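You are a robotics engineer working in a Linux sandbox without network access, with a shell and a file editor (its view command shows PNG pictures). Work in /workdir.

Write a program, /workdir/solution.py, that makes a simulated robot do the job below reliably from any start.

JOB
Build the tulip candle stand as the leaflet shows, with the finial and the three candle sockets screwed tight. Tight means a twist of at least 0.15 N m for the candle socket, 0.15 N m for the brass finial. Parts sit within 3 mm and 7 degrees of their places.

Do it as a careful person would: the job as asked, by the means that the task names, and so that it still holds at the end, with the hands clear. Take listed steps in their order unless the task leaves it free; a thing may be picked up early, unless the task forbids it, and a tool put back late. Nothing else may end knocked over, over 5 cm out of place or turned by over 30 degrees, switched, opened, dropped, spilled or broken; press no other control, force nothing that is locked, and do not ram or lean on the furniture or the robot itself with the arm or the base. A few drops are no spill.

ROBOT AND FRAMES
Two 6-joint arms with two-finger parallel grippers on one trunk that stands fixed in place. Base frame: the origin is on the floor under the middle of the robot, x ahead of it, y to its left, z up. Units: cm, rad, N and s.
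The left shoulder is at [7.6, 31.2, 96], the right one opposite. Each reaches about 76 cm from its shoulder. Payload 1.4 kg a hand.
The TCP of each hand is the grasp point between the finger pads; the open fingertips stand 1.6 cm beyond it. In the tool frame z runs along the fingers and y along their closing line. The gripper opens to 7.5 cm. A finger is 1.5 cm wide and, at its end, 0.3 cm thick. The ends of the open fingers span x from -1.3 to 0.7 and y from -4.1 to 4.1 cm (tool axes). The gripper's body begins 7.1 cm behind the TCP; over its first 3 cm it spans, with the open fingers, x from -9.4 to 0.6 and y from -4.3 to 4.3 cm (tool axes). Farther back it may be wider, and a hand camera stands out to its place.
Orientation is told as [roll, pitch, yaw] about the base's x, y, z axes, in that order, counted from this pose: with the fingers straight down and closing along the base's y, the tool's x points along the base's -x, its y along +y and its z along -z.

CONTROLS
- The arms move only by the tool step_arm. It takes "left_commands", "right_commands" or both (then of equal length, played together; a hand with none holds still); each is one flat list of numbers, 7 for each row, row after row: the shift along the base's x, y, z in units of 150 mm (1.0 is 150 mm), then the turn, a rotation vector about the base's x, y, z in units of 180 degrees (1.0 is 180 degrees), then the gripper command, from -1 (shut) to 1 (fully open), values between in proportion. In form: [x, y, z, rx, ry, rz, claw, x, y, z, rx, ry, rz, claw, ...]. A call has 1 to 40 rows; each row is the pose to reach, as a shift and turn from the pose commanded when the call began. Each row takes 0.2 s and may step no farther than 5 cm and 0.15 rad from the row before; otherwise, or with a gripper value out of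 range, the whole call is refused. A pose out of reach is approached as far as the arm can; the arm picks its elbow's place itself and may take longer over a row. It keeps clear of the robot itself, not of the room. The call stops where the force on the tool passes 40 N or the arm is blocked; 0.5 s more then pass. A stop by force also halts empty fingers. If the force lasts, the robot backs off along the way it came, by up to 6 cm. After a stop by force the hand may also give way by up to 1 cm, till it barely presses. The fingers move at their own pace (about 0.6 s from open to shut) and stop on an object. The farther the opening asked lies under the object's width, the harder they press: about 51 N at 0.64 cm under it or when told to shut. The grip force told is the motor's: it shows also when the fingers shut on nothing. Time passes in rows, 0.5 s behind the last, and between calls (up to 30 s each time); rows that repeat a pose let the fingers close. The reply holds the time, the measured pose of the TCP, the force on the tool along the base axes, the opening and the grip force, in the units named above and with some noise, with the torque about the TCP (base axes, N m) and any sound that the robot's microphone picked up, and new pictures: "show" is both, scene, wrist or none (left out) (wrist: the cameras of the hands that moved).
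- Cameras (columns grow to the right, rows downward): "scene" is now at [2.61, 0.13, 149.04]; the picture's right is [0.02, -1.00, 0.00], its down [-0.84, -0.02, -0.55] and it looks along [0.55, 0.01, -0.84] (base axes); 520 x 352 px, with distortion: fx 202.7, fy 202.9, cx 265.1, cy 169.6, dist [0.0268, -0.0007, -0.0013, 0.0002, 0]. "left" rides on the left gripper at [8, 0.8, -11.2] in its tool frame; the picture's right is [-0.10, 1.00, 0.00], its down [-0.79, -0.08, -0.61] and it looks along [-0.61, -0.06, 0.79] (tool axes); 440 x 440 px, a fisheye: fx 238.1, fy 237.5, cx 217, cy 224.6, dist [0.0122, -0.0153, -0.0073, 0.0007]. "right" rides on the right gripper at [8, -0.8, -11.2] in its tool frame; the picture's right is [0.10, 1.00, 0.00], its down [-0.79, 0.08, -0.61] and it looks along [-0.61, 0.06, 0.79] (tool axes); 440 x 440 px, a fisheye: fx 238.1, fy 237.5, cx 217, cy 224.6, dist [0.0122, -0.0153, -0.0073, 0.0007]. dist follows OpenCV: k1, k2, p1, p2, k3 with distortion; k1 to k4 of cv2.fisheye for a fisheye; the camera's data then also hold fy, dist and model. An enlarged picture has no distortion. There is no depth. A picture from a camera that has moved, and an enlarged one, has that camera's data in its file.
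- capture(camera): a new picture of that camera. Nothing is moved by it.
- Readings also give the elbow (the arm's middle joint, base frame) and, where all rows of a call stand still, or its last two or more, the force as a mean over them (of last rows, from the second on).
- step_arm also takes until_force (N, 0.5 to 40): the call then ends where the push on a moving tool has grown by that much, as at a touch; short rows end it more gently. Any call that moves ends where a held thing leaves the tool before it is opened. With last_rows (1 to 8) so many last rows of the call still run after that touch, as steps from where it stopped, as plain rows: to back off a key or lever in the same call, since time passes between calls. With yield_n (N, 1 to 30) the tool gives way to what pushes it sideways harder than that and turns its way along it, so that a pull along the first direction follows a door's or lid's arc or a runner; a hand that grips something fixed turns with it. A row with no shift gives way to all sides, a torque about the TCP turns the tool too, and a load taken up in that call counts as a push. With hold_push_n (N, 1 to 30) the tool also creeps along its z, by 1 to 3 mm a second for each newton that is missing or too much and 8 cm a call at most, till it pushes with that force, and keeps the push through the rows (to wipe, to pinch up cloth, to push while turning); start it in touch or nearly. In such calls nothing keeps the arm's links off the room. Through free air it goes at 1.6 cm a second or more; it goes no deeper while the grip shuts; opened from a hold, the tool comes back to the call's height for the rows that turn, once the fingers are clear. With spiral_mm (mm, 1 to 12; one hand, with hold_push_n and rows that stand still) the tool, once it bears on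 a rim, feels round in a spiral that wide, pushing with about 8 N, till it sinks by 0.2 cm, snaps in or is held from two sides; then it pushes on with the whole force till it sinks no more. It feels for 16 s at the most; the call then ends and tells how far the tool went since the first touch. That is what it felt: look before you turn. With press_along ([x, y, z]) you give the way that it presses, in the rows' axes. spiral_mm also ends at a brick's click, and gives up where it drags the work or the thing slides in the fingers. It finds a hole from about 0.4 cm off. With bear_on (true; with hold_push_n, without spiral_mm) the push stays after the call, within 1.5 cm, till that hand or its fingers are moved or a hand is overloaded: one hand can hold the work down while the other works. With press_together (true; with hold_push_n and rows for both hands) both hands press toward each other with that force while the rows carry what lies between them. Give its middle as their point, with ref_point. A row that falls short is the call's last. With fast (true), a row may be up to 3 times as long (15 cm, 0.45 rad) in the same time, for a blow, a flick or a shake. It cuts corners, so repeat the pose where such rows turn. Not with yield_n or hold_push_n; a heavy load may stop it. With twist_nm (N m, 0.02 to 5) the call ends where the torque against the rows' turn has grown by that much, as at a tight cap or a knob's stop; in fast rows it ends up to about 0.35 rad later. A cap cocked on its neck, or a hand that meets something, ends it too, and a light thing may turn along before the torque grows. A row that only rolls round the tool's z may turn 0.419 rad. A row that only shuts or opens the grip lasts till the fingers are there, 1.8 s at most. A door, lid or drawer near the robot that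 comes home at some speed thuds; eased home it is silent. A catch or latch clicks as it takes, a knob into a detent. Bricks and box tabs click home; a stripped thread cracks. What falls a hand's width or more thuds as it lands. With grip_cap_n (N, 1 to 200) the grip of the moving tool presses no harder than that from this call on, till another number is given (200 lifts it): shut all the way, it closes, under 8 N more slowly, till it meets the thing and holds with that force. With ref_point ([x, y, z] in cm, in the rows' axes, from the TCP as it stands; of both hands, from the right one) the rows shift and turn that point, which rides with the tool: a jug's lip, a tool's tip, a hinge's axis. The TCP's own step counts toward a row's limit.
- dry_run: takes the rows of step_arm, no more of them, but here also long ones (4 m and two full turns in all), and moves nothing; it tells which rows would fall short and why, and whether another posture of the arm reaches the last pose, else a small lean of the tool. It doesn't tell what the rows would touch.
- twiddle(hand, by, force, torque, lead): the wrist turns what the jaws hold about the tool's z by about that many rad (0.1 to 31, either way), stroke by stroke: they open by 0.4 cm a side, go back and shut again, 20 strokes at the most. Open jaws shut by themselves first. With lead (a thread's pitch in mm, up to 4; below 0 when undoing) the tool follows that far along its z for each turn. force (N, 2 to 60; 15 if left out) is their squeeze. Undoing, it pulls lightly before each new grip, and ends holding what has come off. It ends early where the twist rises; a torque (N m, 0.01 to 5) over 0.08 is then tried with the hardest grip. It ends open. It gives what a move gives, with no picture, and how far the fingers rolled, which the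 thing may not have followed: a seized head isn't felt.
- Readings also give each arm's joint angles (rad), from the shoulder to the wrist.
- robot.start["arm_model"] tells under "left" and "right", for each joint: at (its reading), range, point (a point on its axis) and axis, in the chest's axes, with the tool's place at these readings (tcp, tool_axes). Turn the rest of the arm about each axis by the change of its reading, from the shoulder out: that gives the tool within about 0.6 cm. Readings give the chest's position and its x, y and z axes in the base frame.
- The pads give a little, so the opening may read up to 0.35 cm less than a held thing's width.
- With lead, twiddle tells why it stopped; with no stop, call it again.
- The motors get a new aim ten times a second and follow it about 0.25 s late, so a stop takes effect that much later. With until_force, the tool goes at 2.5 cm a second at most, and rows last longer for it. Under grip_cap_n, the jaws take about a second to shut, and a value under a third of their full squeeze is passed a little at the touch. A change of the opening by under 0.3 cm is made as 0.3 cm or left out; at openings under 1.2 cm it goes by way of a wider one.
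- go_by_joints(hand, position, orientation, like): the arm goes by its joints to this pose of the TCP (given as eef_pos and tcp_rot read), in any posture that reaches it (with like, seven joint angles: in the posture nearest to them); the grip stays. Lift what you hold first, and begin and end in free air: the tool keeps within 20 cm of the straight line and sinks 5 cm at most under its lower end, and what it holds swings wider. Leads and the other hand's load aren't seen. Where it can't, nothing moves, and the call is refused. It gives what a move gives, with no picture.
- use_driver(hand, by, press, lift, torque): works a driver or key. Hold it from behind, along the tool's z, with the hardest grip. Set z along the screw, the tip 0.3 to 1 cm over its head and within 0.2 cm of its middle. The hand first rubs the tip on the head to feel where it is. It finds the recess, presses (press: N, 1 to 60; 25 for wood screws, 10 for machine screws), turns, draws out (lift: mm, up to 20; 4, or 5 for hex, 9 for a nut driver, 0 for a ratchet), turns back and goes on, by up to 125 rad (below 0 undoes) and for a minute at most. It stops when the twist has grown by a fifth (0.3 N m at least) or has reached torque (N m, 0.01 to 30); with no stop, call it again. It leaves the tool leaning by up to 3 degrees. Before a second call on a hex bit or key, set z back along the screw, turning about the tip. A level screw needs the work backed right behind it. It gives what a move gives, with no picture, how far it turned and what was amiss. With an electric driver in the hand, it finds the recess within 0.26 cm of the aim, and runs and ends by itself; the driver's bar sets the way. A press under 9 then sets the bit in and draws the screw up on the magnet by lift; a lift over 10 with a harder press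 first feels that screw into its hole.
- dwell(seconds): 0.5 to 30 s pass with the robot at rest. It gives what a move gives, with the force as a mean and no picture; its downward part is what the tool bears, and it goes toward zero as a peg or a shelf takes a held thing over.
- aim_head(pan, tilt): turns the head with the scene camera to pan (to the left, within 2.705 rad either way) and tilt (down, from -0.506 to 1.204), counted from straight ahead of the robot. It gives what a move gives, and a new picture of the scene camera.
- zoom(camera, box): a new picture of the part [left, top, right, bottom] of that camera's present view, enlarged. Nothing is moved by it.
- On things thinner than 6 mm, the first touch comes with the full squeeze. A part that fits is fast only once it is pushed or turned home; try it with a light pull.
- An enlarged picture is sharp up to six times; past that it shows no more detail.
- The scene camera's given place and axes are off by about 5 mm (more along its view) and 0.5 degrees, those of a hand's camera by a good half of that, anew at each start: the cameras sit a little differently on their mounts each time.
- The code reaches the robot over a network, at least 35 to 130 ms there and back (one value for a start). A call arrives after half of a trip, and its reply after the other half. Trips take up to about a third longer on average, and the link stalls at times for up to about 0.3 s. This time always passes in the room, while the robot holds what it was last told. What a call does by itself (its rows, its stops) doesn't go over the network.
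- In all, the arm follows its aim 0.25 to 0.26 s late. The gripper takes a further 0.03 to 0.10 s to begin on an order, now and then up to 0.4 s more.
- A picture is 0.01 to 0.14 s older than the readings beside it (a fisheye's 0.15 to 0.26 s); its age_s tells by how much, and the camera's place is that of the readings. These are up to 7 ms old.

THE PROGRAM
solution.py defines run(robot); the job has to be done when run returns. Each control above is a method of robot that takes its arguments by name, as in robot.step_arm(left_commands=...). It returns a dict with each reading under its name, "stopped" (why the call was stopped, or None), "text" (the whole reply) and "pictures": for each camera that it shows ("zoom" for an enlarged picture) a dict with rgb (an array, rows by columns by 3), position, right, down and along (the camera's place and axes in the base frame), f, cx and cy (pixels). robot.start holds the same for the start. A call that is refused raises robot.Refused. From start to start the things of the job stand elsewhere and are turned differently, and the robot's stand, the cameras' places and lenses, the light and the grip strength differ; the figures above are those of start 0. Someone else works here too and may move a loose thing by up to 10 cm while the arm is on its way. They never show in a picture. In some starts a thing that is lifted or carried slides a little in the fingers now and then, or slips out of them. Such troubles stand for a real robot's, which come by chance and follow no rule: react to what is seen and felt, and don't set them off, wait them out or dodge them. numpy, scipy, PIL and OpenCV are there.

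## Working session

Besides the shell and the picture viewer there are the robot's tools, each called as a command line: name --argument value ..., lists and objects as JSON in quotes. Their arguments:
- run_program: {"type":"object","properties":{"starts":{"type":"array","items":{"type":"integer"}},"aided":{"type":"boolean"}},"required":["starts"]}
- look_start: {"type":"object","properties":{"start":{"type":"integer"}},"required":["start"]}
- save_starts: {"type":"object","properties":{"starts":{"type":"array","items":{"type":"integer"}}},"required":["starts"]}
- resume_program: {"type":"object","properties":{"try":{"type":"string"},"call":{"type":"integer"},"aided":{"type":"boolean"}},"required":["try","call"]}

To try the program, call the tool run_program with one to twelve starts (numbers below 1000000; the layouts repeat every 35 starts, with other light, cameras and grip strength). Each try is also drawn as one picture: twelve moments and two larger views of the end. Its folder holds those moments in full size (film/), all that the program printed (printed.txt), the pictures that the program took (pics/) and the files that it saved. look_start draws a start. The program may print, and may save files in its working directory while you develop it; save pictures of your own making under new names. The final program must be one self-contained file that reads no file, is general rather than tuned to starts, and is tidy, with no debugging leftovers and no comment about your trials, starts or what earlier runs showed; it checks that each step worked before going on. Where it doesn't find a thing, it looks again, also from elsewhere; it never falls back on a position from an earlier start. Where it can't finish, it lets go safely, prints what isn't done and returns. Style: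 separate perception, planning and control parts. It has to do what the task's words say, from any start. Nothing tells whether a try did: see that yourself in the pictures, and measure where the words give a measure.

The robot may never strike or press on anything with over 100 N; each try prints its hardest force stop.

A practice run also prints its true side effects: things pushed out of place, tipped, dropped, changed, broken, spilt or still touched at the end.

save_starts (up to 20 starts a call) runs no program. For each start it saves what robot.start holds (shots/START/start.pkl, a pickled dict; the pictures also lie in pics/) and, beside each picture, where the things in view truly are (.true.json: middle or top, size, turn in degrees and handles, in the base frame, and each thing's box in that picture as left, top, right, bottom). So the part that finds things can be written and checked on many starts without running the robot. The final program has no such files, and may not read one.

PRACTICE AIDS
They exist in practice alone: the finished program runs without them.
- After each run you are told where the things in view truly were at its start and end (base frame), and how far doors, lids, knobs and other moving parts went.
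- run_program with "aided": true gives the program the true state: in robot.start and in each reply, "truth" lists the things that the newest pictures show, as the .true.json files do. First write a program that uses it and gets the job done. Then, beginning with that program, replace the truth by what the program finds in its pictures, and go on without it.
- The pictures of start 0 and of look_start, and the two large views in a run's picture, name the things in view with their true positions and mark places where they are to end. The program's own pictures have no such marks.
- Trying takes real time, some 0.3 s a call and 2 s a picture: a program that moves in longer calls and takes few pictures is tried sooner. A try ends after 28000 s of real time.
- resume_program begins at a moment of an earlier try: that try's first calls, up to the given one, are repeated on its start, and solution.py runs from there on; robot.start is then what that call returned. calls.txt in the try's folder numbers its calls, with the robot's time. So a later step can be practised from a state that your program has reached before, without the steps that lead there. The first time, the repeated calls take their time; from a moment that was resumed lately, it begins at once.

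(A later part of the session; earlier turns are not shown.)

```bash
cd /workdir; cat src/00* src/10_geom.py src/20_shape.py src/25_parts.py
```

```text
import math
from functools import cached_property
from itertools import combinations

import cv2
import numpy as np
from scipy.linalg import block_diag
from scipy.spatial import ConvexHull
from scipy.spatial.transform import Rotation

# =====================================================================================
# Geometry (centimetres and radians; a pose is a 4 x 4 matrix)
# =====================================================================================

X, Y, Z = np.eye(3)
DEG = math.pi / 180


def unit(v):
    v = np.asarray(v, float)
    return v / np.maximum(np.linalg.norm(v, axis=-1, keepdims=True), 1e-12)


def rot(vector):
    return cv2.Rodrigues(np.array(vector, float))[0]


def rotvec(matrix):
    return Rotation.from_matrix(matrix).as_rotvec()


def square_up(matrix):
    left, _, right = np.linalg.svd(matrix)
    return left @ right


def pose(position=(0, 0, 0), axes=None):
    out = np.eye(4)
    out[:3, 3] = position
    if axes is not None:
        out[:3, :3] = axes
    return out


def upright(position, yaw=0.0):
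    return pose(position, rot(Z * yaw))


def inv(a):
    return pose(-a[:3, :3].T @ a[:3, 3], a[:3, :3].T)


def apply(a, points):
    return np.asarray(points, float) @ a[:3, :3].T + a[:3, 3]


def shifted(a, shift):
    return pose(a[:3, 3] + shift, a[:3, :3])


def nudged(a, twist):
    """The pose shifted by twist[:3] and turned about its own origin by twist[3:]."""
    return pose(a[:3, 3] + twist[:3], rot(twist[3:]) @ a[:3, :3])


def difference(a, b):
    """The twist that nudges b into a."""
    return np.r_[a[:3, 3] - b[:3, 3], rotvec(a[:3, :3] @ b[:3, :3].T)]


def between(a, b, share):
    return nudged(a, share * difference(b, a))


def lever(arm):
    """Carries a twist about one point over to a point that lies arm away from it."""
    out = np.eye(6)
    out[:3, 3:] = [[0, arm[2], -arm[1]], [-arm[2], 0, arm[0]], [arm[1], -arm[0], 0]]
    return out


def both(axes):
    """Turns the two halves of a twist."""
    out = np.zeros((6, 6))
    out[:3, :3] = out[3:, 3:] = axes
    return out


def turned_about(a, point, angle):
    """The pose turned about the vertical through a point."""
    return upright(point, angle) @ pose(-np.asarray(point)) @ a


def turn_between(a, b):
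    """The shortest rotation that takes direction a to direction b."""
    axis = np.cross(a, b)
    return rot(unit(axis) * math.atan2(np.linalg.norm(axis), np.dot(a, b)))


def heading(azimuth):
    return np.array([math.cos(azimuth), math.sin(azimuth), 0.0])


def azimuth_of(v):
    return math.atan2(v[1], v[0])


def wrap(angle, period=2 * math.pi):
    return (angle + period / 2) % period - period / 2


def ramp(values, low, high):
    return np.clip((values - low) / (high - low), 0, 1)


def lean_of(a):
    return math.acos(min(1.0, max(-1.0, a[2, 2])))


# =====================================================================================
# Perception: shapes, with the edges that they show and the sight lines that they block
# =====================================================================================

class Shape:
    """A rigid body made of turned surfaces and convex blocks."""

    def __init__(self, spacing=0.15, error=0.03):
        self.spacing, self.error = spacing, error
        self.cones = []
        self.blocks = []
        self.creases = []
        self.flanks = []
        self.reach, self.packed = 0.0, None

    def lathe(self, profile, at=None, smooth=(), silent=(), colour=0):
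        """A surface turned about z from (radius, height) points, with the material on their left.

        Corners listed in smooth show an edge only as an outline; faces listed in silent show none.
        """
        at = np.eye(4) if at is None else at
        profile = np.asarray(profile, float)
        self.reach = max(self.reach, np.linalg.norm(at[:3, 3]) + np.linalg.norm(profile, axis=1).max())
        step = unit(np.diff(profile, axis=0))
        normals = np.c_[step[:, 1], -step[:, 0]]
        for i, ((r0, z0), (r1, z1)) in enumerate(zip(profile[:-1], profile[1:])):
            self.cones.append(np.r_[at[:3, 3], at[:3, 2], r0, z0, r1, z1])
            if abs(z1 - z0) > 0.1 and normals[i, 0] > 0 and i not in silent:
                count = max(1, round(math.hypot(r1 - r0, z1 - z0) / self.spacing))
                for t in (np.arange(count) + 0.5) / count:
                    self.flanks.append(np.r_[at[:3, 3], at[:3, 2], r0 + t * (r1 - r0), z0 + t * (z1 - z0),
                                             normals[i], colour])
        for i in range(1, len(profile) - 1):
            radius, height = profile[i]
            if radius < 0.05 or (i in silent and i - 1 in silent):
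                continue
            count = max(12, round(2 * math.pi * radius / self.spacing))
            angle = np.arange(count) * 2 * math.pi / count
            out = np.outer(np.cos(angle), at[:3, 0]) + np.outer(np.sin(angle), at[:3, 1])
            up = at[:3, 2]
            self.creases.append(np.c_[at[:3, 3] + radius * out + height * up, np.cross(up, out),
                                      normals[i - 1, 0] * out + normals[i - 1, 1] * up,
                                      normals[i, 0] * out + normals[i, 1] * up,
                                      np.full(count, i not in smooth), np.full(count, colour)])
        return self

    def tube(self, path, radius):
        """A bent rod through the given points."""
        path = np.asarray(path, float)
        for a, b in zip(path[:-1], path[1:]):
            self.lathe([(radius, 0), (radius, np.linalg.norm(b - a))], pose(a, turn_between(Z, unit(b - a))))
        return self

    def block(self, corners, at=None, edges=True, colour=0):
        """A convex block from its corners."""
        corners = np.asarray(corners, float) if at is None else apply(at, corners)
        self.reach = max(self.reach, np.linalg.norm(corners, axis=1).max())
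        planes = ConvexHull(corners).equations
        _, first = np.unique(np.round(planes, 4) + 0.0, axis=0, return_index=True)
        planes = planes[np.sort(first)]
        self.blocks.append(planes)
        if edges:
            on = np.abs(corners @ planes[:, :3].T + planes[:, 3]) < 1e-3
            for i in range(len(corners)):
                for j in range(i):
                    faces = np.flatnonzero(on[i] & on[j])
                    if len(faces) == 2:
                        self.edge(corners[i], corners[j], *planes[faces, :3], colour=colour)
        return self

    def box(self, x, y, z, at=None, edges=True, colour=0):
        return self.block([(a, b, c) for a in x for b in y for c in z], at, edges, colour)

    def edge(self, a, b, normal_a, normal_b, colour=0, crease=True):
        """A straight edge between two faces; unless it is a crease it shows only as an outline."""
        count = max(1, round(np.linalg.norm(b - a) / self.spacing))
        t = (np.arange(count) + 0.5) / count
        self.creases.append(np.c_[a + np.outer(t, b - a),
                                  np.tile(np.r_[unit(b - a), normal_a, normal_b, crease, colour], (count, 1))])
        return self

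    def pack(self):
        if self.packed is None:
            most = max([len(b) for b in self.blocks], default=1)
            blocks = np.array([np.vstack([b] + [b[:1]] * (most - len(b))) for b in self.blocks]).reshape(-1, most, 4)
            creases = np.vstack(self.creases) if self.creases else np.zeros((0, 14))
            self.packed = np.array(self.cones).reshape(-1, 10), blocks, creases, np.array(self.flanks).reshape(-1, 11)
        return self.packed

    def edges(self, eye):
        """Edge points as seen from eye: place, tangent, outward normal, is outline, can show, colour."""
        _, _, creases, flanks = self.pack()
        view = unit(eye - creases[:, :3])
        facing_a, facing_b = (np.sum(view * creases[:, k:k + 3], axis=1) for k in (6, 9))
        outline = facing_a * facing_b < 0
        shows = outline | ((creases[:, 12] > 0) & (facing_a > 0) & (facing_b > 0))
        parts = [(creases[:, :3], creases[:, 3:6], unit(creases[:, 6:9] + creases[:, 9:12]), outline, shows,
                  creases[:, 13])]
        origin, axis = flanks[:, :3], flanks[:, 3:6]
        radius, height, n_out, n_up = (flanks[:, k, None] for k in range(6, 10))
        eye_up = np.sum((eye - origin) * axis, axis=1, keepdims=True)
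        across = eye - origin - eye_up * axis
        distance = np.maximum(np.linalg.norm(across, axis=1, keepdims=True), 1e-9)
        cosine = (radius - n_up / n_out * (eye_up - height)) / distance
        exists = np.abs(cosine[:, 0]) < 0.98
        cosine = np.clip(cosine, -1, 1)
        for side in (1, -1):
            out = (cosine * across + side * np.sqrt(1 - cosine ** 2) * np.cross(axis, across)) / distance
            parts.append((origin + radius * out + height * axis, n_out * axis - n_up * out,
                          n_out * out + n_up * axis, exists, exists, flanks[:, 10]))
        return [np.concatenate(column) for column in zip(*parts)]

    def hides(self, eye, points):
        """Which of the points this shape hides from eye."""
        cones, blocks, _, _ = self.pack()
        rays = points - eye
        hidden = np.zeros(len(points), bool)
        nearest = eye + rays * np.clip(-rays @ eye / np.sum(rays * rays, axis=1), 0, 1)[:, None]
        if not np.any(np.linalg.norm(nearest, axis=1) < self.reach):
            return hidden
        with np.errstate(divide='ignore', invalid='ignore'):
            if len(cones):
                offset, axis = eye - cones[:, :3], cones[:, 3:6]
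                r0, z0, r1, z1 = cones[:, 6:].T
                eye_up, ray_up = np.sum(offset * axis, axis=1), rays @ axis.T
                aa = np.sum(rays * rays, axis=1)[:, None] - ray_up ** 2
                ab = rays @ offset.T - ray_up * eye_up
                bb = np.sum(offset * offset, axis=1) - eye_up ** 2
                flat = np.abs(z1 - z0) < 1e-3
                t = (z0 - eye_up) / ray_up
                square = aa * t * t + 2 * ab * t + bb
                hit = flat & (t > 0) & (t < 1) & ((square - r0 ** 2) * (square - r1 ** 2) < 0)
                slope = (r1 - r0) / np.where(flat, 1, z1 - z0)
                base = r0 + slope * (eye_up - z0)
                a, b, c = aa - (slope * ray_up) ** 2, ab - base * slope * ray_up, bb - base ** 2
                root = np.sqrt(b * b - a * c)
                for t in ((root - b) / a, (-root - b) / a):
                    height = eye_up + t * ray_up
                    hit |= ~flat & (t > 0) & (t < 1) & ((height - z0) * (height - z1) < 0)
                hidden |= hit.any(axis=1)
            if len(blocks):
                rate = np.einsum('bfk,nk->nbf', blocks[:, :, :3], rays)
                t = -(blocks[:, :, :3] @ eye + blocks[:, :, 3]) / rate
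                enters = np.where(rate < 0, t, 0).max(axis=2)
                leaves = np.where(rate >= 0, t, 1).min(axis=2)
                hidden |= (enters < np.minimum(leaves, 1)).any(axis=1)
        return hidden


# =====================================================================================
# What the parts look like, where they go and how they are held
# =====================================================================================

POCKET_RADIUS, PLATE_TOP, POCKET_TOP, POST_TOP, STUD_TOP = 1.8, 10.5, 12.5, 13.4, 15.8
CUP_REACH, CUP_TOP, CUP_STUD_TOP, PEG_TOP = 6.6, 3.6, 4.8, 3.1
FOOT_RADIUS, FOOT_HEEL = 6.8, 5.7
TRAY_FLOOR = 0.6
FULL_OPENING = 7.5
THIRD = 2 * math.pi / 3


def foot_shape():
    shape = Shape().lathe([
        (0, 0), (6.8, 0), (6.8, 2.0), (6.2, 2.6), (3.6, 2.6), (3.0, 3.2), (1.1, 4.2), (0.9, 4.95), (1.75, 6.42),
        (0.79, 8.42), (1.39, 9.39), (2.9, 10.18), (2.9, PLATE_TOP), (0.85, PLATE_TOP), (0.85, POST_TOP),
        (0.37, POST_TOP), (0.37, STUD_TOP - 0.08), (0.29, STUD_TOP), (0, STUD_TOP)])
    for k in range(3):
        at = upright((0, 0, 0), k * THIRD)
        shape.box((POCKET_RADIUS - 0.82, POCKET_RADIUS + 0.82), (-0.82, 0.82), (PLATE_TOP + 0.002, POCKET_TOP), at)
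        shape.block([(x, y, z) for y in (-0.38, 0.38)
                     for x, z in ((2.3, 9.59), (2.3, 10.49), (6.98, 10.29), (6.98, 10.49))], at)
        shape.box((5.94, 6.98), (-0.484, 0.484), (10.492, 10.88), at)
    return shape


def branch_shape():
    shape = Shape().box((-0.55, 0.55), (-0.55, 0.55), (1.95, PEG_TOP)).box((-0.5, 0.5), (-0.5, 0.5), (0, 1.948))
    shape.tube([(x, 0, z) for x, z in ((0.55, 2.585), (1.46, 2.585), (2.27, 2.31), (3.19, 1.25), (4.06, 0.81),
                                       (5.45, 0.79), (6.33, 1.27), (6.66, 2.16))], 0.38)
    return shape.lathe([(0, 2.39), (0.48, 2.39), (0.88, 2.59), (0.88, CUP_TOP), (0.27, CUP_TOP),
                        (0.27, CUP_STUD_TOP - 0.08), (0.19, CUP_STUD_TOP), (0, CUP_STUD_TOP)], pose((CUP_REACH, 0, 0)))


def candle_shape():
    return turned([(0, 0), (0.7, 0), (0.7, 5.59), (0.31, 6.2), (0, 6.2)], smooth=(2,))


class Kind:
    """One kind of part.

    bulk lists upright cylinders (x, y, radius, bottom, top) that enclose it. It is gripped on a round side of
    grip_radius that stands grip_at along its x, with the fingertips tip_height above its bottom.
    """

    def __init__(self, name, shape, bulk, weight, grip_radius, tip_height, squeeze, grip_at=0.0,
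                 count=3, tint='brass', mark=None, stored=None, yaws=(0.0,)):
        self.name, self.shape, self.bulk, self.weight = name, shape, np.array(bulk, float), weight
        self.count, self.tint, self.stored = count, tint, stored or shape
        self.rests = [upright((0, 0, 0), yaw) for yaw in yaws]
        self.grip_radius, self.tip_height, self.squeeze, self.grip_at = grip_radius, tip_height, squeeze, grip_at
        self.opening = min(2 * grip_radius + 1.6, FULL_OPENING)
        self.height = self.bulk[:, 4].max()
        back, front = np.min(self.bulk[:, 0] - self.bulk[:, 2]), np.max(self.bulk[:, 0] + self.bulk[:, 2])
        self.middle = np.array([(back + front) / 2, 0, self.height / 2])
        self.size = math.hypot(front - back, self.height) / 2
        self.mark = self.middle if mark is None else np.array(mark, float)
        self.grip_point = np.array([grip_at, 0, tip_height + 0.6])

    def __repr__(self):
        return self.name


def turned(profile, smooth=()):
    return Shape().lathe(profile, smooth=smooth)


FOOT = Kind('foot', foot_shape(),
            [(0, 0, 6.8, 0, 2.6), (0, 0, 2.9, 2.6, POCKET_TOP), (0, 0, 0.85, POCKET_TOP, POST_TOP), (0, 0, 0.4, POST_TOP, STUD_TOP)]
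            + [(*(r * heading(k * THIRD))[:2], 0.7, 9.7, 10.9) for k in range(3) for r in (3.6, 5.0, 6.4)],
            weight=17.0, grip_radius=0.48, tip_height=10.0, squeeze=200, grip_at=6.46,
            count=1, mark=(0, 0, PLATE_TOP), yaws=np.arange(0, 120, 6) * DEG)
BRANCH = Kind('branch', branch_shape(),
              [(0, 0, 0.8, 0, PEG_TOP), (1.6, 0, 0.7, 1.9, 3.0), (3.0, 0, 0.7, 0.8, 2.3), (4.4, 0, 0.7, 0.4, 1.2),
               (CUP_REACH, 0, 0.9, 0.6, CUP_TOP), (CUP_REACH, 0, 0.3, CUP_TOP, CUP_STUD_TOP)],
              weight=0.8, grip_radius=0.88, tip_height=2.3, squeeze=200, grip_at=CUP_REACH,
              mark=(3.3, 0, 1.2), stored=branch_shape().box((-1.0, 1.0), (-1.0, 1.0), (0, 1.8), edges=False),
              yaws=np.arange(0, 360, 10) * DEG)
DISC = Kind('locking disc', turned([(0.42, 0.01), (0.42, 0), (2.59, 0), (2.59, 0.9), (0.42, 1.1), (0.42, 0.01)]),
            [(0, 0, 2.6, 0, 1.1)], weight=0.8, grip_radius=2.59, tip_height=0.15, squeeze=25, count=1)
FINIAL = Kind('finial', turned([(0, 0), (1.33, 0), (1.33, 1.8), (0.5, 2.41), (0.78, 3.09), (0.13, 4.3), (0, 4.3)]),
              [(0, 0, 1.35, 0, 2.1), (0, 0, 0.8, 2.1, 4.3)], weight=0.5, grip_radius=1.33, tip_height=0.35, squeeze=25,
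              count=1, mark=(0, 0, 1.2))
PAN = Kind('wax pan', turned([(0.36, 0.01), (0.36, 0), (2.78, 0), (2.78, 0.96), (2.66, 0.96), (2.66, 0.15), (0.36, 0.15),
                              (0.36, 0.01)]),
           [(0, 0, 2.8, 0, 1.0)], weight=0.3, grip_radius=2.78, tip_height=0.15, squeeze=20)
SOCKET = Kind('candle socket', turned([(0, 0), (1.435, 0), (1.435, 2.4), (1.28, 2.7), (0.9, 2.7), (0.75, 2.52), (0.75, 1.2),
                                       (0, 1.2)], smooth=(2, 5)),
              [(0, 0, 1.45, 0, 2.7)], weight=0.5, grip_radius=1.435, tip_height=1.15, squeeze=25)
CANDLE = Kind('candle', candle_shape(), [(0, 0, 0.7, 0, 6.7)], weight=0.1, grip_radius=0.7, tip_height=2.8, squeeze=12,
              tint='wax', stored=candle_shape().lathe([(0, 0), (1.385, 0), (1.385, 1.4), (0.7, 1.4)]))
GLASS = Kind('glass', turned([(1.7, 0.01), (1.7, 0), (1.88, 0), (1.88, 1.68), (1.88, 2.19), (2.76, 4.34), (2.52, 5.66),
                              (2.3, 7.18), (2.82, 9.04), (2.61, 9.04), (2.1, 7.18), (1.7, 0.01)], smooth=(4, 5, 6, 7, 10)),
             [(0, 0, 1.9, 0, 2.5), (0, 0, 2.85, 2.5, 9.05)], weight=0.5, grip_radius=2.8, tip_height=3.6, squeeze=15,
             tint='ruby')
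KINDS = FOOT, GLASS, BRANCH, PAN, DISC, SOCKET, FINIAL, CANDLE

FINGER_TIP = np.array([0.69, 0.0, 1.45])
FINGER_SECTIONS = np.array([
    [(0.69, 0.0, 1.45), (-0.43, 0.0, 1.44), (-0.43, 0.28, 1.44), (0.69, 0.28, 1.45)],
    [(0.68, 0.02, -0.4), (-2.03, 0.02, -0.4), (-2.03, 0.69, -0.4), (0.68, 0.49, -0.4)],
    [(0.62, 0.11, -3.7), (-4.4, 0.11, -3.7), (-4.4, 0.93, -3.7), (0.62, 1.82, -3.7)],
    [(0.6, 0.2, -7.1), (-9.4, 0.2, -7.1), (-9.4, 1.5, -7.1), (0.6, 2.6, -7.1)]])


def gripper_shape(opening):
    """The two fingers, of which the outlines near the tips are known well, and the body behind them."""
    shape = Shape(0.15, 0.1)
    for side in (1, -1):
        sections = (FINGER_SECTIONS + (0, opening / 2, 0)) * (1, side, 1)
        for i, (near, far) in enumerate(zip(sections[:-1], sections[1:])):
            shape.block(np.vstack([near, far]), edges=False)
            normals = unit(np.cross(np.roll(far, -1, 0) - near, far - np.roll(near, -1, 0)))
            normals *= np.sign(np.sum(normals * (near - near.mean(axis=0)), axis=1, keepdims=True))
            for j in range(4 if i < 2 else 0):
                shape.edge(near[j], far[j], normals[j - 1], normals[j], crease=False)
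                if i == 0:
                    shape.edge(near[j], near[(j + 1) % 4], normals[j], Z, crease=False)
    return shape.box((-9.4, 0.6), (-4.6, 4.6), (-10.1, -7.1), edges=False).box((-7.4, -1.4), (-3, 3), (-20, -10.1), edges=False)cat: 'src/00*': No such file or directory
```

```bash
cd /workdir; cat src/30_estimate.py src/35_fit.py
```

```text
# =====================================================================================
# Perception: one joint estimate of where the cameras, the hands and the parts are
# =====================================================================================

def spread(shift, lean, height=None, yaw=None):
    """Standard deviations of a pose, from centimetres and degrees."""
    return np.array([shift, shift, shift if height is None else height,
                     lean * DEG, lean * DEG, (lean if yaw is None else yaw) * DEG])


class Estimate:
    """A Gaussian over all the small corrections that the frames need."""

    def __init__(self):
        self.mean, self.cov = np.zeros(0), np.zeros((0, 0))

    def add(self, deviations):
        block = slice(len(self.mean), len(self.mean) + len(deviations))
        self.mean = np.r_[self.mean, np.zeros(len(deviations))]
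        self.cov = block_diag(self.cov, np.diag(np.square(deviations)))
        return block

    def restart(self, block, deviations, rows=None):
        """Makes a block zero: a new unknown, or one that follows from the others by rows."""
        change = np.eye(len(self.mean))
        change[block] = 0 if rows is None else rows
        self.cov = change @ self.cov @ change.T
        self.mean = self.mean.copy()
        self.mean[block] = 0
        self.loosen(block, deviations)

    def loosen(self, block, deviations):
        self.cov = self.cov.copy()
        self.cov[block, block] += np.diag(np.square(deviations))

    def save(self):
        return self.mean, self.cov

    def restore(self, saved):
        self.mean, self.cov = saved

    def correct(self, errors, rows, prior=None):
        """One Gauss-Newton step that brings weighted errors, with their slopes, to terms with a prior."""
        mean, cov = prior or self.save()
        information = rows.T @ rows
        pull = information @ (self.mean - mean) - rows.T @ errors
        cov = np.linalg.solve(np.eye(len(mean)) + cov @ information, cov)
        self.cov = (cov + cov.T) / 2
        self.mean = mean + self.cov @ pull


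class Anchor:
    """A pose that is taken as given."""

    def __init__(self, estimate, at=None, shape=None):
        self.estimate, self.shape = estimate, shape
        self.at = np.eye(4) if at is None else at

    def slope(self):
        return np.zeros((6, len(self.estimate.mean)))


class Frame:
    """An uncertain pose relative to a parent; with a shape it is a body."""

    def __init__(self, parent, nominal, deviations, shape=None):
        self.estimate, self.parent, self.nominal, self.shape = parent.estimate, parent, nominal, shape
        self.block = self.estimate.add(deviations)

    @property
    def local(self):
        return nudged(self.nominal, self.estimate.mean[self.block])

    @property
    def at(self):
        return self.parent.at @ self.local

    def slope(self):
        """How the frame's twist, in the base's axes, depends on the estimate."""
        above = self.parent.at
        rows = lever(above[:3, :3] @ self.local[:3, 3]) @ self.parent.slope()
        rows[:, self.block] += both(above[:3, :3])
        return rows

    def seen_from(self, other):
        """The pose in another frame, and its slope in that frame's axes."""
        here, there = self.at, other.at
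        return inv(there) @ here, both(there[:3, :3].T) @ (self.slope() - lever(here[:3, 3] - there[:3, 3]) @ other.slope())

    def doubt(self, other):
        """Standard deviations of the pose in another frame."""
        rows = self.seen_from(other)[1]
        return np.sqrt(np.maximum(np.sum(rows @ self.estimate.cov * rows, axis=1), 0))

    def put(self, parent, nominal, deviations):
        """Forgets where the frame was."""
        self.parent, self.nominal = parent, nominal
        self.estimate.restart(self.block, deviations)

    def attach(self, parent, deviations):
        """Lets the frame ride on another parent from where it is now."""
        nominal, rows = self.seen_from(parent)
        self.parent, self.nominal = parent, nominal
        self.estimate.restart(self.block, deviations, rows)

    def loosen(self, deviations):
        self.estimate.loosen(self.block, deviations)

# =====================================================================================
# Perception: pictures, and the fit of shapes to the edges in them
# =====================================================================================

def camera_pose(data):
    return pose(data['position'], square_up(np.array([data['right'], data['down'], data['along']], float).T))


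class Lens:
    """How a camera, given as a frame, maps points to pixels."""

    def __init__(self, data, camera):
        self.camera = camera
        self.size = np.array(data['rgb'].shape[1::-1])
        self.focal = np.array([data['f'], data.get('fy', data['f'])], float)
        self.centre = np.array([data['cx'], data['cy']], float)
        self.model, self.dist = data.get('model'), data.get('dist')

    def lens(self, points):
        """Pixels of points given in the camera's axes."""
        if self.model == 'fisheye':
            off = np.maximum(np.hypot(points[:, 0], points[:, 1]), 1e-9)
            angle = np.arctan2(off, points[:, 2])
            square = np.minimum(angle, 1.2) ** 2
            gain = angle * (1 + sum(k * square ** (i + 1) for i, k in enumerate(self.dist))) / off
            return points[:, :2] * gain[:, None] * self.focal + self.centre
        flat = points[:, :2] / np.maximum(points[:, 2:], 1e-3)
        if self.model is not None:
            k1, k2, p1, p2, k3 = self.dist
            x, y = flat.T
            square = np.minimum(x * x + y * y, 4)
            flat = flat * (1 + square * (k1 + square * (k2 + square * k3)))[:, None] + np.c_[
                2 * p1 * x * y + p2 * (square + 2 * x * x), p1 * (square + 2 * y * y) + 2 * p2 * x * y]
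        return flat * self.focal + self.centre

    def project(self, points):
        return self.lens(apply(inv(self.camera.at), np.atleast_2d(points)))

    def slopes(self, points):
        """Pixels of the points, and how they move with the points (n x 2 x 3)."""
        nearby = self.project(np.vstack([points + 1e-3 * e for e in (0, X, Y, Z)])).reshape(4, -1, 2)
        return nearby[0], np.moveaxis(nearby[1:] - nearby[0], 0, 2) * 1e3

    def rays(self, pixels):
        """Directions of sight of pixels."""
        pixels = np.atleast_2d(pixels)
        flat = (pixels - self.centre) / self.focal

        def direction():
            if self.model != 'fisheye':
                return np.c_[flat, np.ones(len(flat))]
            angle = np.maximum(np.linalg.norm(flat, axis=1, keepdims=True), 1e-9)
            return np.c_[flat * np.sin(angle) / angle, np.cos(angle)]

        for _ in range(6):
            flat = flat + 0.9 * (pixels - self.lens(direction())) / self.focal
        return unit(direction() @ self.camera.at[:3, :3].T)

    def on_level(self, pixels, height):
        """Where the sight lines of pixels meet a level plane."""
        eye, rays = self.camera.at[:3, 3], self.rays(pixels)
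        return eye + rays * ((height - eye[2]) / np.minimum(rays[:, 2:], -1e-3))

    def inside(self, pixels, margin=3):
        within = np.all((pixels > margin) & (pixels < self.size - 1 - margin), axis=1)
        if self.model == 'fisheye':
            within &= np.linalg.norm((pixels - self.centre) / self.focal, axis=1) < 1.0
        return within


class Picture(Lens):
    """One picture, with the edges in it."""

    BINS = 8

    def __init__(self, data, camera):
        super().__init__(data, camera)
        self.rgb = np.ascontiguousarray(data['rgb'])
        tone = cv2.GaussianBlur(np.sqrt(self.rgb.astype(np.float32) + 12), (0, 0), 0.9)
        self.slope = [cv2.Sobel(tone, cv2.CV_32F, *order, ksize=3) / 8 for order in ((1, 0), (0, 1))]
        self.grain = max(0.02, float(np.percentile(np.sqrt(sum(g ** 2 for g in self.slope).sum(axis=2)), 30)))
        self.maps = {}

    @staticmethod
    def sample(image, pixels):
        shape = pixels.shape[:-1]
        flat = pixels.reshape(shape[0], -1, 2).astype(np.float32)
        values = cv2.remap(image, flat, None, cv2.INTER_LINEAR, borderMode=cv2.BORDER_REPLICATE)
        return values.reshape(shape + image.shape[2:])

    @cached_property
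    def tints(self):
        """How much each pixel has the colour of each material, with the table's wood as the reference."""
        red, green, blue = cv2.split(np.log(cv2.GaussianBlur(self.rgb.astype(np.float32), (0, 0), 0.7) + 10))
        light = green - np.percentile(green, 92)
        warmth = red - blue
        warmth = warmth - np.percentile(warmth[light > -0.35], 75)
        ruby, pale = ramp(red - green, 0.45, 0.7), ramp(light, -0.9, -0.5)
        tints = {'ruby': ruby, 'brass': ramp(warmth, 0.15, 0.4) * (1 - ruby),
                 'wax': pale * np.exp(-((warmth + 0.08) / 0.11) ** 2),
                 'wood': pale * (np.abs(warmth) < 0.15), 'tray': ramp(light, -1.3, -1.0) * ramp(-warmth, 0.15, 0.23)}
        return {name: tint.astype(np.float32) for name, tint in tints.items()}

    def salience(self, strength):
        return strength ** 2 / (strength ** 2 + (2.5 * self.grain + 0.08) ** 2)

    def edges_across(self, pixels, normals, reach, keep=5):
        """For each pixel the edges that cross its normal within reach: their offsets and their worth."""
        steps = np.arange(-math.ceil(reach) - 1, math.ceil(reach) + 2)
        tangents = normals[:, ::-1] * (-1, 1)
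        grid = (pixels[:, None, None] + steps[None, :, None, None] * normals[:, None, None]
                + np.array([-1.5, 0, 1.5])[None, None, :, None] * tangents[:, None, None])
        gx, gy = (self.sample(g, grid).mean(axis=2) for g in self.slope)
        across = np.linalg.norm(gx * normals[:, None, :1] + gy * normals[:, None, 1:], axis=2)
        along = np.linalg.norm(gx * tangents[:, None, :1] + gy * tangents[:, None, 1:], axis=2)
        before, here, after = across[:, :-2], across[:, 1:-1], across[:, 2:]
        square_on = (here ** 2 / (here ** 2 + along[:, 1:-1] ** 2 + 1e-9)) ** 5
        worth = self.salience(here) * square_on * (0.6 + 0.4 * here / (across.max(axis=1, keepdims=True) + 1e-9))
        worth = worth * ((here > before) & (here >= after))
        offsets = steps[1:-1] + np.clip(0.5 * (after - before) / np.maximum(2 * here - before - after, 1e-6), -1, 1)
        best = np.argsort(-worth, axis=1)[:, :keep]
        return np.take_along_axis(offsets, best, 1), np.take_along_axis(worth, best, 1)

    def edge_maps(self, slack):
        """For each direction, how much more edge lies within slack pixels than is usual thereabouts."""
        if slack not in self.maps:
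            gx, gy = self.slope
            xx, yy, xy = (gx * gx).sum(axis=2), (gy * gy).sum(axis=2), (gx * gy).sum(axis=2)
            size, angle = np.sqrt(xx + yy), 0.5 * np.arctan2(2 * xy, xx - yy)
            ridge = self.salience(size) * (size >= 0.8 * cv2.dilate(size, np.ones((3, 3), np.uint8)))
            maps = []
            for k in range(self.BINS):
                one = (ridge * np.cos(angle - k * math.pi / self.BINS) ** 12).astype(np.float32)
                one = cv2.dilate(one, cv2.getStructuringElement(cv2.MORPH_ELLIPSE, (2 * slack - 1,) * 2))
                one = cv2.GaussianBlur(one, (0, 0), 0.4 + 0.4 * slack)
                maps.append(one - 0.6 * cv2.blur(one, (10 * slack + 11,) * 2))
            self.maps[slack] = np.array(maps)
        return self.maps[slack]


class Sighting:
    """The edge points of one body that one picture should show."""

    def __init__(self, picture, body, blockers, most=500):
        self.picture, self.body = picture, body
        at, eye = body.at, picture.camera.at[:3, 3]
        points, tangents, outward, outline, shows, colour = body.shape.edges(apply(inv(at), eye))
        index = np.flatnonzero(shows & picture.inside(picture.project(apply(at, points))))
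        self.wanted, self.framed = np.count_nonzero(shows), len(index)
        spacing = body.shape.spacing * max(1.0, len(index) / (2 * most))
        if len(index) > 2 * most:
            index = index[np.linspace(0, len(index) - 1, 2 * most).astype(int)]
        lifted = apply(at, points + 0.03 * outward)
        for other in dict.fromkeys([body, *blockers]):
            back = inv(other.at)
            index = index[~other.shape.hides(apply(back, eye), apply(back, lifted[index]))]
        pixels, slope = picture.slopes(apply(at, points[index]))
        along = np.einsum('nij,nj->ni', slope, tangents[index] @ at[:3, :3].T)
        normals = unit(along)[:, ::-1] * (-1, 1)
        outward = np.einsum('nij,nj->ni', slope, outward[index] @ at[:3, :3].T)
        self.normals = normals * np.where(np.sum(normals * outward, axis=1, keepdims=True) < 0, -1, 1)
        self.points, self.pixels = points[index], pixels
        self.outline, self.colour = outline[index], colour[index]
        self.weights = np.where(self.outline, 1.0, 0.6) * np.minimum(np.linalg.norm(along, axis=1) * spacing / 3, 1)
        self.scale = float(np.median(np.linalg.norm(slope, axis=2))) if len(index) else 1.0
        self.offsets = self.worth = None

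    def __len__(self):
        return len(self.points)

    def search(self, reach):
        self.offsets, self.worth = self.picture.edges_across(self.pixels, self.normals, reach)

    def misses(self, pixels, tolerance):
        """How far the likeliest edge lies from each point, and how much it counts."""
        gaps = self.offsets - np.sum((pixels - self.pixels) * self.normals, axis=1, keepdims=True)
        likely = self.worth / (1 + (gaps / tolerance) ** 2) ** 2
        best = np.argmax(likely, axis=1)[:, None]
        return np.take_along_axis(gaps, best, 1)[:, 0], np.take_along_axis(likely, best, 1)[:, 0]

    def support(self, tolerance=2.5):
        """The share of the expected edges that the picture does show."""
        if len(self) < 6:
            return 0.0
        self.search(2 * tolerance)
        return float(np.sum(self.misses(self.pixels, tolerance)[1] * self.weights) / np.sum(self.weights))

    def contrast(self, tint, shifts):
        """How much more of a tint lies just inside the outline than just outside, for each shift in pixels."""
        pixels, step = self.pixels[self.outline] + shifts[:, None], 2 * self.normals[self.outline]
        tint = self.picture.tints[tint]
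        return np.mean(Picture.sample(tint, pixels - step) - Picture.sample(tint, pixels + step), axis=1)

    def motion(self):
        """Present pixels of the points, their slopes by the body's twist, and that twist's by the estimate."""
        body, camera = self.body.at, self.picture.camera.at
        points = apply(body, self.points)
        pixels, slope = self.picture.slopes(points)
        by_twist = np.concatenate([slope, np.cross((points - body[:3, 3])[:, None], slope)], 2)
        return pixels, by_twist, self.body.slope() - lever(body[:3, 3] - camera[:3, 3]) @ self.picture.camera.slope()

    def doubt(self):
        """By how many pixels the points are uncertain."""
        _, by_twist, rows = self.motion()
        cov = rows @ self.body.estimate.cov @ rows.T
        return math.sqrt(max(0.0, np.mean(np.sum(by_twist @ cov * by_twist, axis=(1, 2)))))


class Fit:
    """Corrects the estimate until the bodies' edges lie on those in the pictures."""

    def __init__(self, estimate, pictures, bodies, blockers):
        self.estimate, self.pictures, self.bodies, self.blockers = estimate, pictures, bodies, blockers
        self.prior = estimate.save()

    def sighting(self, picture, body, most=400):
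        return Sighting(picture, body, self.blockers, most)

    def undo(self):
        self.estimate.restore(self.prior)

    @staticmethod
    def condensed(errors, by_twist, rows):
        """The same least-squares term in six rows."""
        basis, triangle = np.linalg.qr(by_twist)
        return basis.T @ errors, triangle @ rows

    def step(self, terms, prior):
        if terms:
            errors, rows = zip(*terms)
            self.estimate.correct(np.concatenate(errors), np.vstack(rows), prior)

    def refine(self, tolerances=(5, 3, 2, 1.5), views=None, prior=None):
        views = views or [(picture, body) for picture in self.pictures for body in self.bodies]
        for tolerance in tolerances:
            sightings = [s for s in (self.sighting(*view) for view in views) if len(s) >= 6]
            views = [(s.picture, s.body) for s in sightings]
            for s in sightings:
                s.search(2 * tolerance + 1)
            for _ in range(3):
                terms = []
                for s in sightings:
                    pixels, by_twist, rows = s.motion()
                    gaps, likely = s.misses(pixels, tolerance)
                    share = min(1.0, 100 / np.sum(s.weights))
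                    noise = math.hypot(0.5 * tolerance, s.body.shape.error * s.scale)
                    weight = np.sqrt(likely * s.weights * share) / noise
                    across = np.einsum('ni,nij->nj', s.normals, by_twist)
                    terms.append(self.condensed(-gaps * weight, across * weight[:, None], rows))
                self.step(terms, prior or self.prior)
        return self

    def slide(self, picture, bodies, reach, turns=(0.0,), scales=(1.0,)):
        """Finds where in the picture, within reach pixels, the bodies' edges fit best, and moves them there."""
        sightings = [s for s in (self.sighting(picture, body, 200) for body in bodies) if len(s) >= 6]
        if not sightings:
            return self
        pixels = np.vstack([s.pixels for s in sightings])
        normals = np.vstack([s.normals for s in sightings])
        weights = np.concatenate([s.weights for s in sightings])
        middle, best = pixels.mean(axis=0), (-np.inf, None)
        slack = 2 if np.ptp(pixels, axis=0).max() < 220 else 3
        span = int(reach) // slack * slack
        margin = span + 40
        maps = np.pad(picture.edge_maps(slack), ((0, 0), (margin, margin), (margin, margin)))
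        steps = np.arange(-span, span + 1, slack)
        nearness = 1 - 0.15 * np.add.outer(steps ** 2, steps ** 2) / max(span, 1) ** 2
        for turn in turns:
            bins = np.round((np.arctan2(normals[:, 1], normals[:, 0]) + turn) / math.pi * picture.BINS).astype(int)
            for scale in scales:
                matrix = scale * rot(Z * turn)[:2, :2]
                moved = np.clip(np.round((pixels - middle) @ matrix.T + middle), -39, picture.size + 38)
                total = 0
                for (x, y), k, weight in zip(moved.astype(int) + margin, bins % picture.BINS, weights):
                    total = total + weight * maps[k, y - span:y + span + 1:slack, x - span:x + span + 1:slack]
                total = total * nearness
                row, column = np.unravel_index(np.argmax(total), total.shape)
                if total[row, column] > best[0]:
                    best = total[row, column], (matrix, np.array([steps[column], steps[row]]))
        matrix, shift = best[1]
        before = self.estimate.save()
        for _ in range(3):
            terms = []
            for s in sightings:
                now, by_twist, rows = s.motion()
                weight = math.sqrt(3 / len(pixels)) / slack
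                errors = now - ((s.pixels - middle) @ matrix.T + middle + shift)
                terms.append(self.condensed(errors.ravel() * weight, by_twist.reshape(-1, 6) * weight, rows))
            self.step(terms, before)
        return self

    def run(self):
        """Finds body after body in each picture, then fits them all together."""
        for picture in self.pictures:
            for body in self.bodies:
                sighting = self.sighting(picture, body, 150)
                doubt = sighting.doubt() if len(sighting) >= 12 else 0
                if doubt > 2:
                    size = np.sqrt(np.mean(np.sum((sighting.pixels - sighting.pixels.mean(axis=0)) ** 2, axis=1)))
                    warp = min(0.03, 0.5 * doubt / size)
                    wide = doubt > 10
                    self.slide(picture, [body], min(3 * doubt + 4, 150), (0, -warp, warp) if wide else (0.0,),
                               (1, 1 - 1.5 * warp, 1 + 1.5 * warp) if wide else (1.0,))
                    self.refine((5, 3), [(picture, body)], self.estimate.save())
        return self.refine()

    def retry(self, body, twists):
        """Fits again from other starting poses of a body, and keeps what the pictures bear out best."""
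        best = self.support(body)[0] + 0.03, self.estimate.save()
        views = [(picture, body) for picture in self.pictures]
        mean, cov = self.estimate.save()
        for twist in twists:
            start = mean.copy()
            start[body.block] = self.prior[0][body.block] + twist
            wide = cov.copy()
            wide[body.block, body.block] += self.prior[1][body.block, body.block]
            self.estimate.restore((start, wide))
            self.refine((8, 5, 3), views, (start, wide))
            if self.support(body)[0] > best[0] - 0.05:
                self.refine((3, 2, 1.5))
                best = max(best, (self.support(body)[0], self.estimate.save()), key=lambda option: option[0])
        self.estimate.restore(best[1])
        return self

    def support(self, body):
        """The share of a body's expected edges that the pictures show, and how many points that rests on."""
        sightings = [self.sighting(picture, body) for picture in self.pictures]
        count = sum(len(s) for s in sightings)
        return sum(s.support() * len(s) for s in sightings) / max(count, 1), count
```

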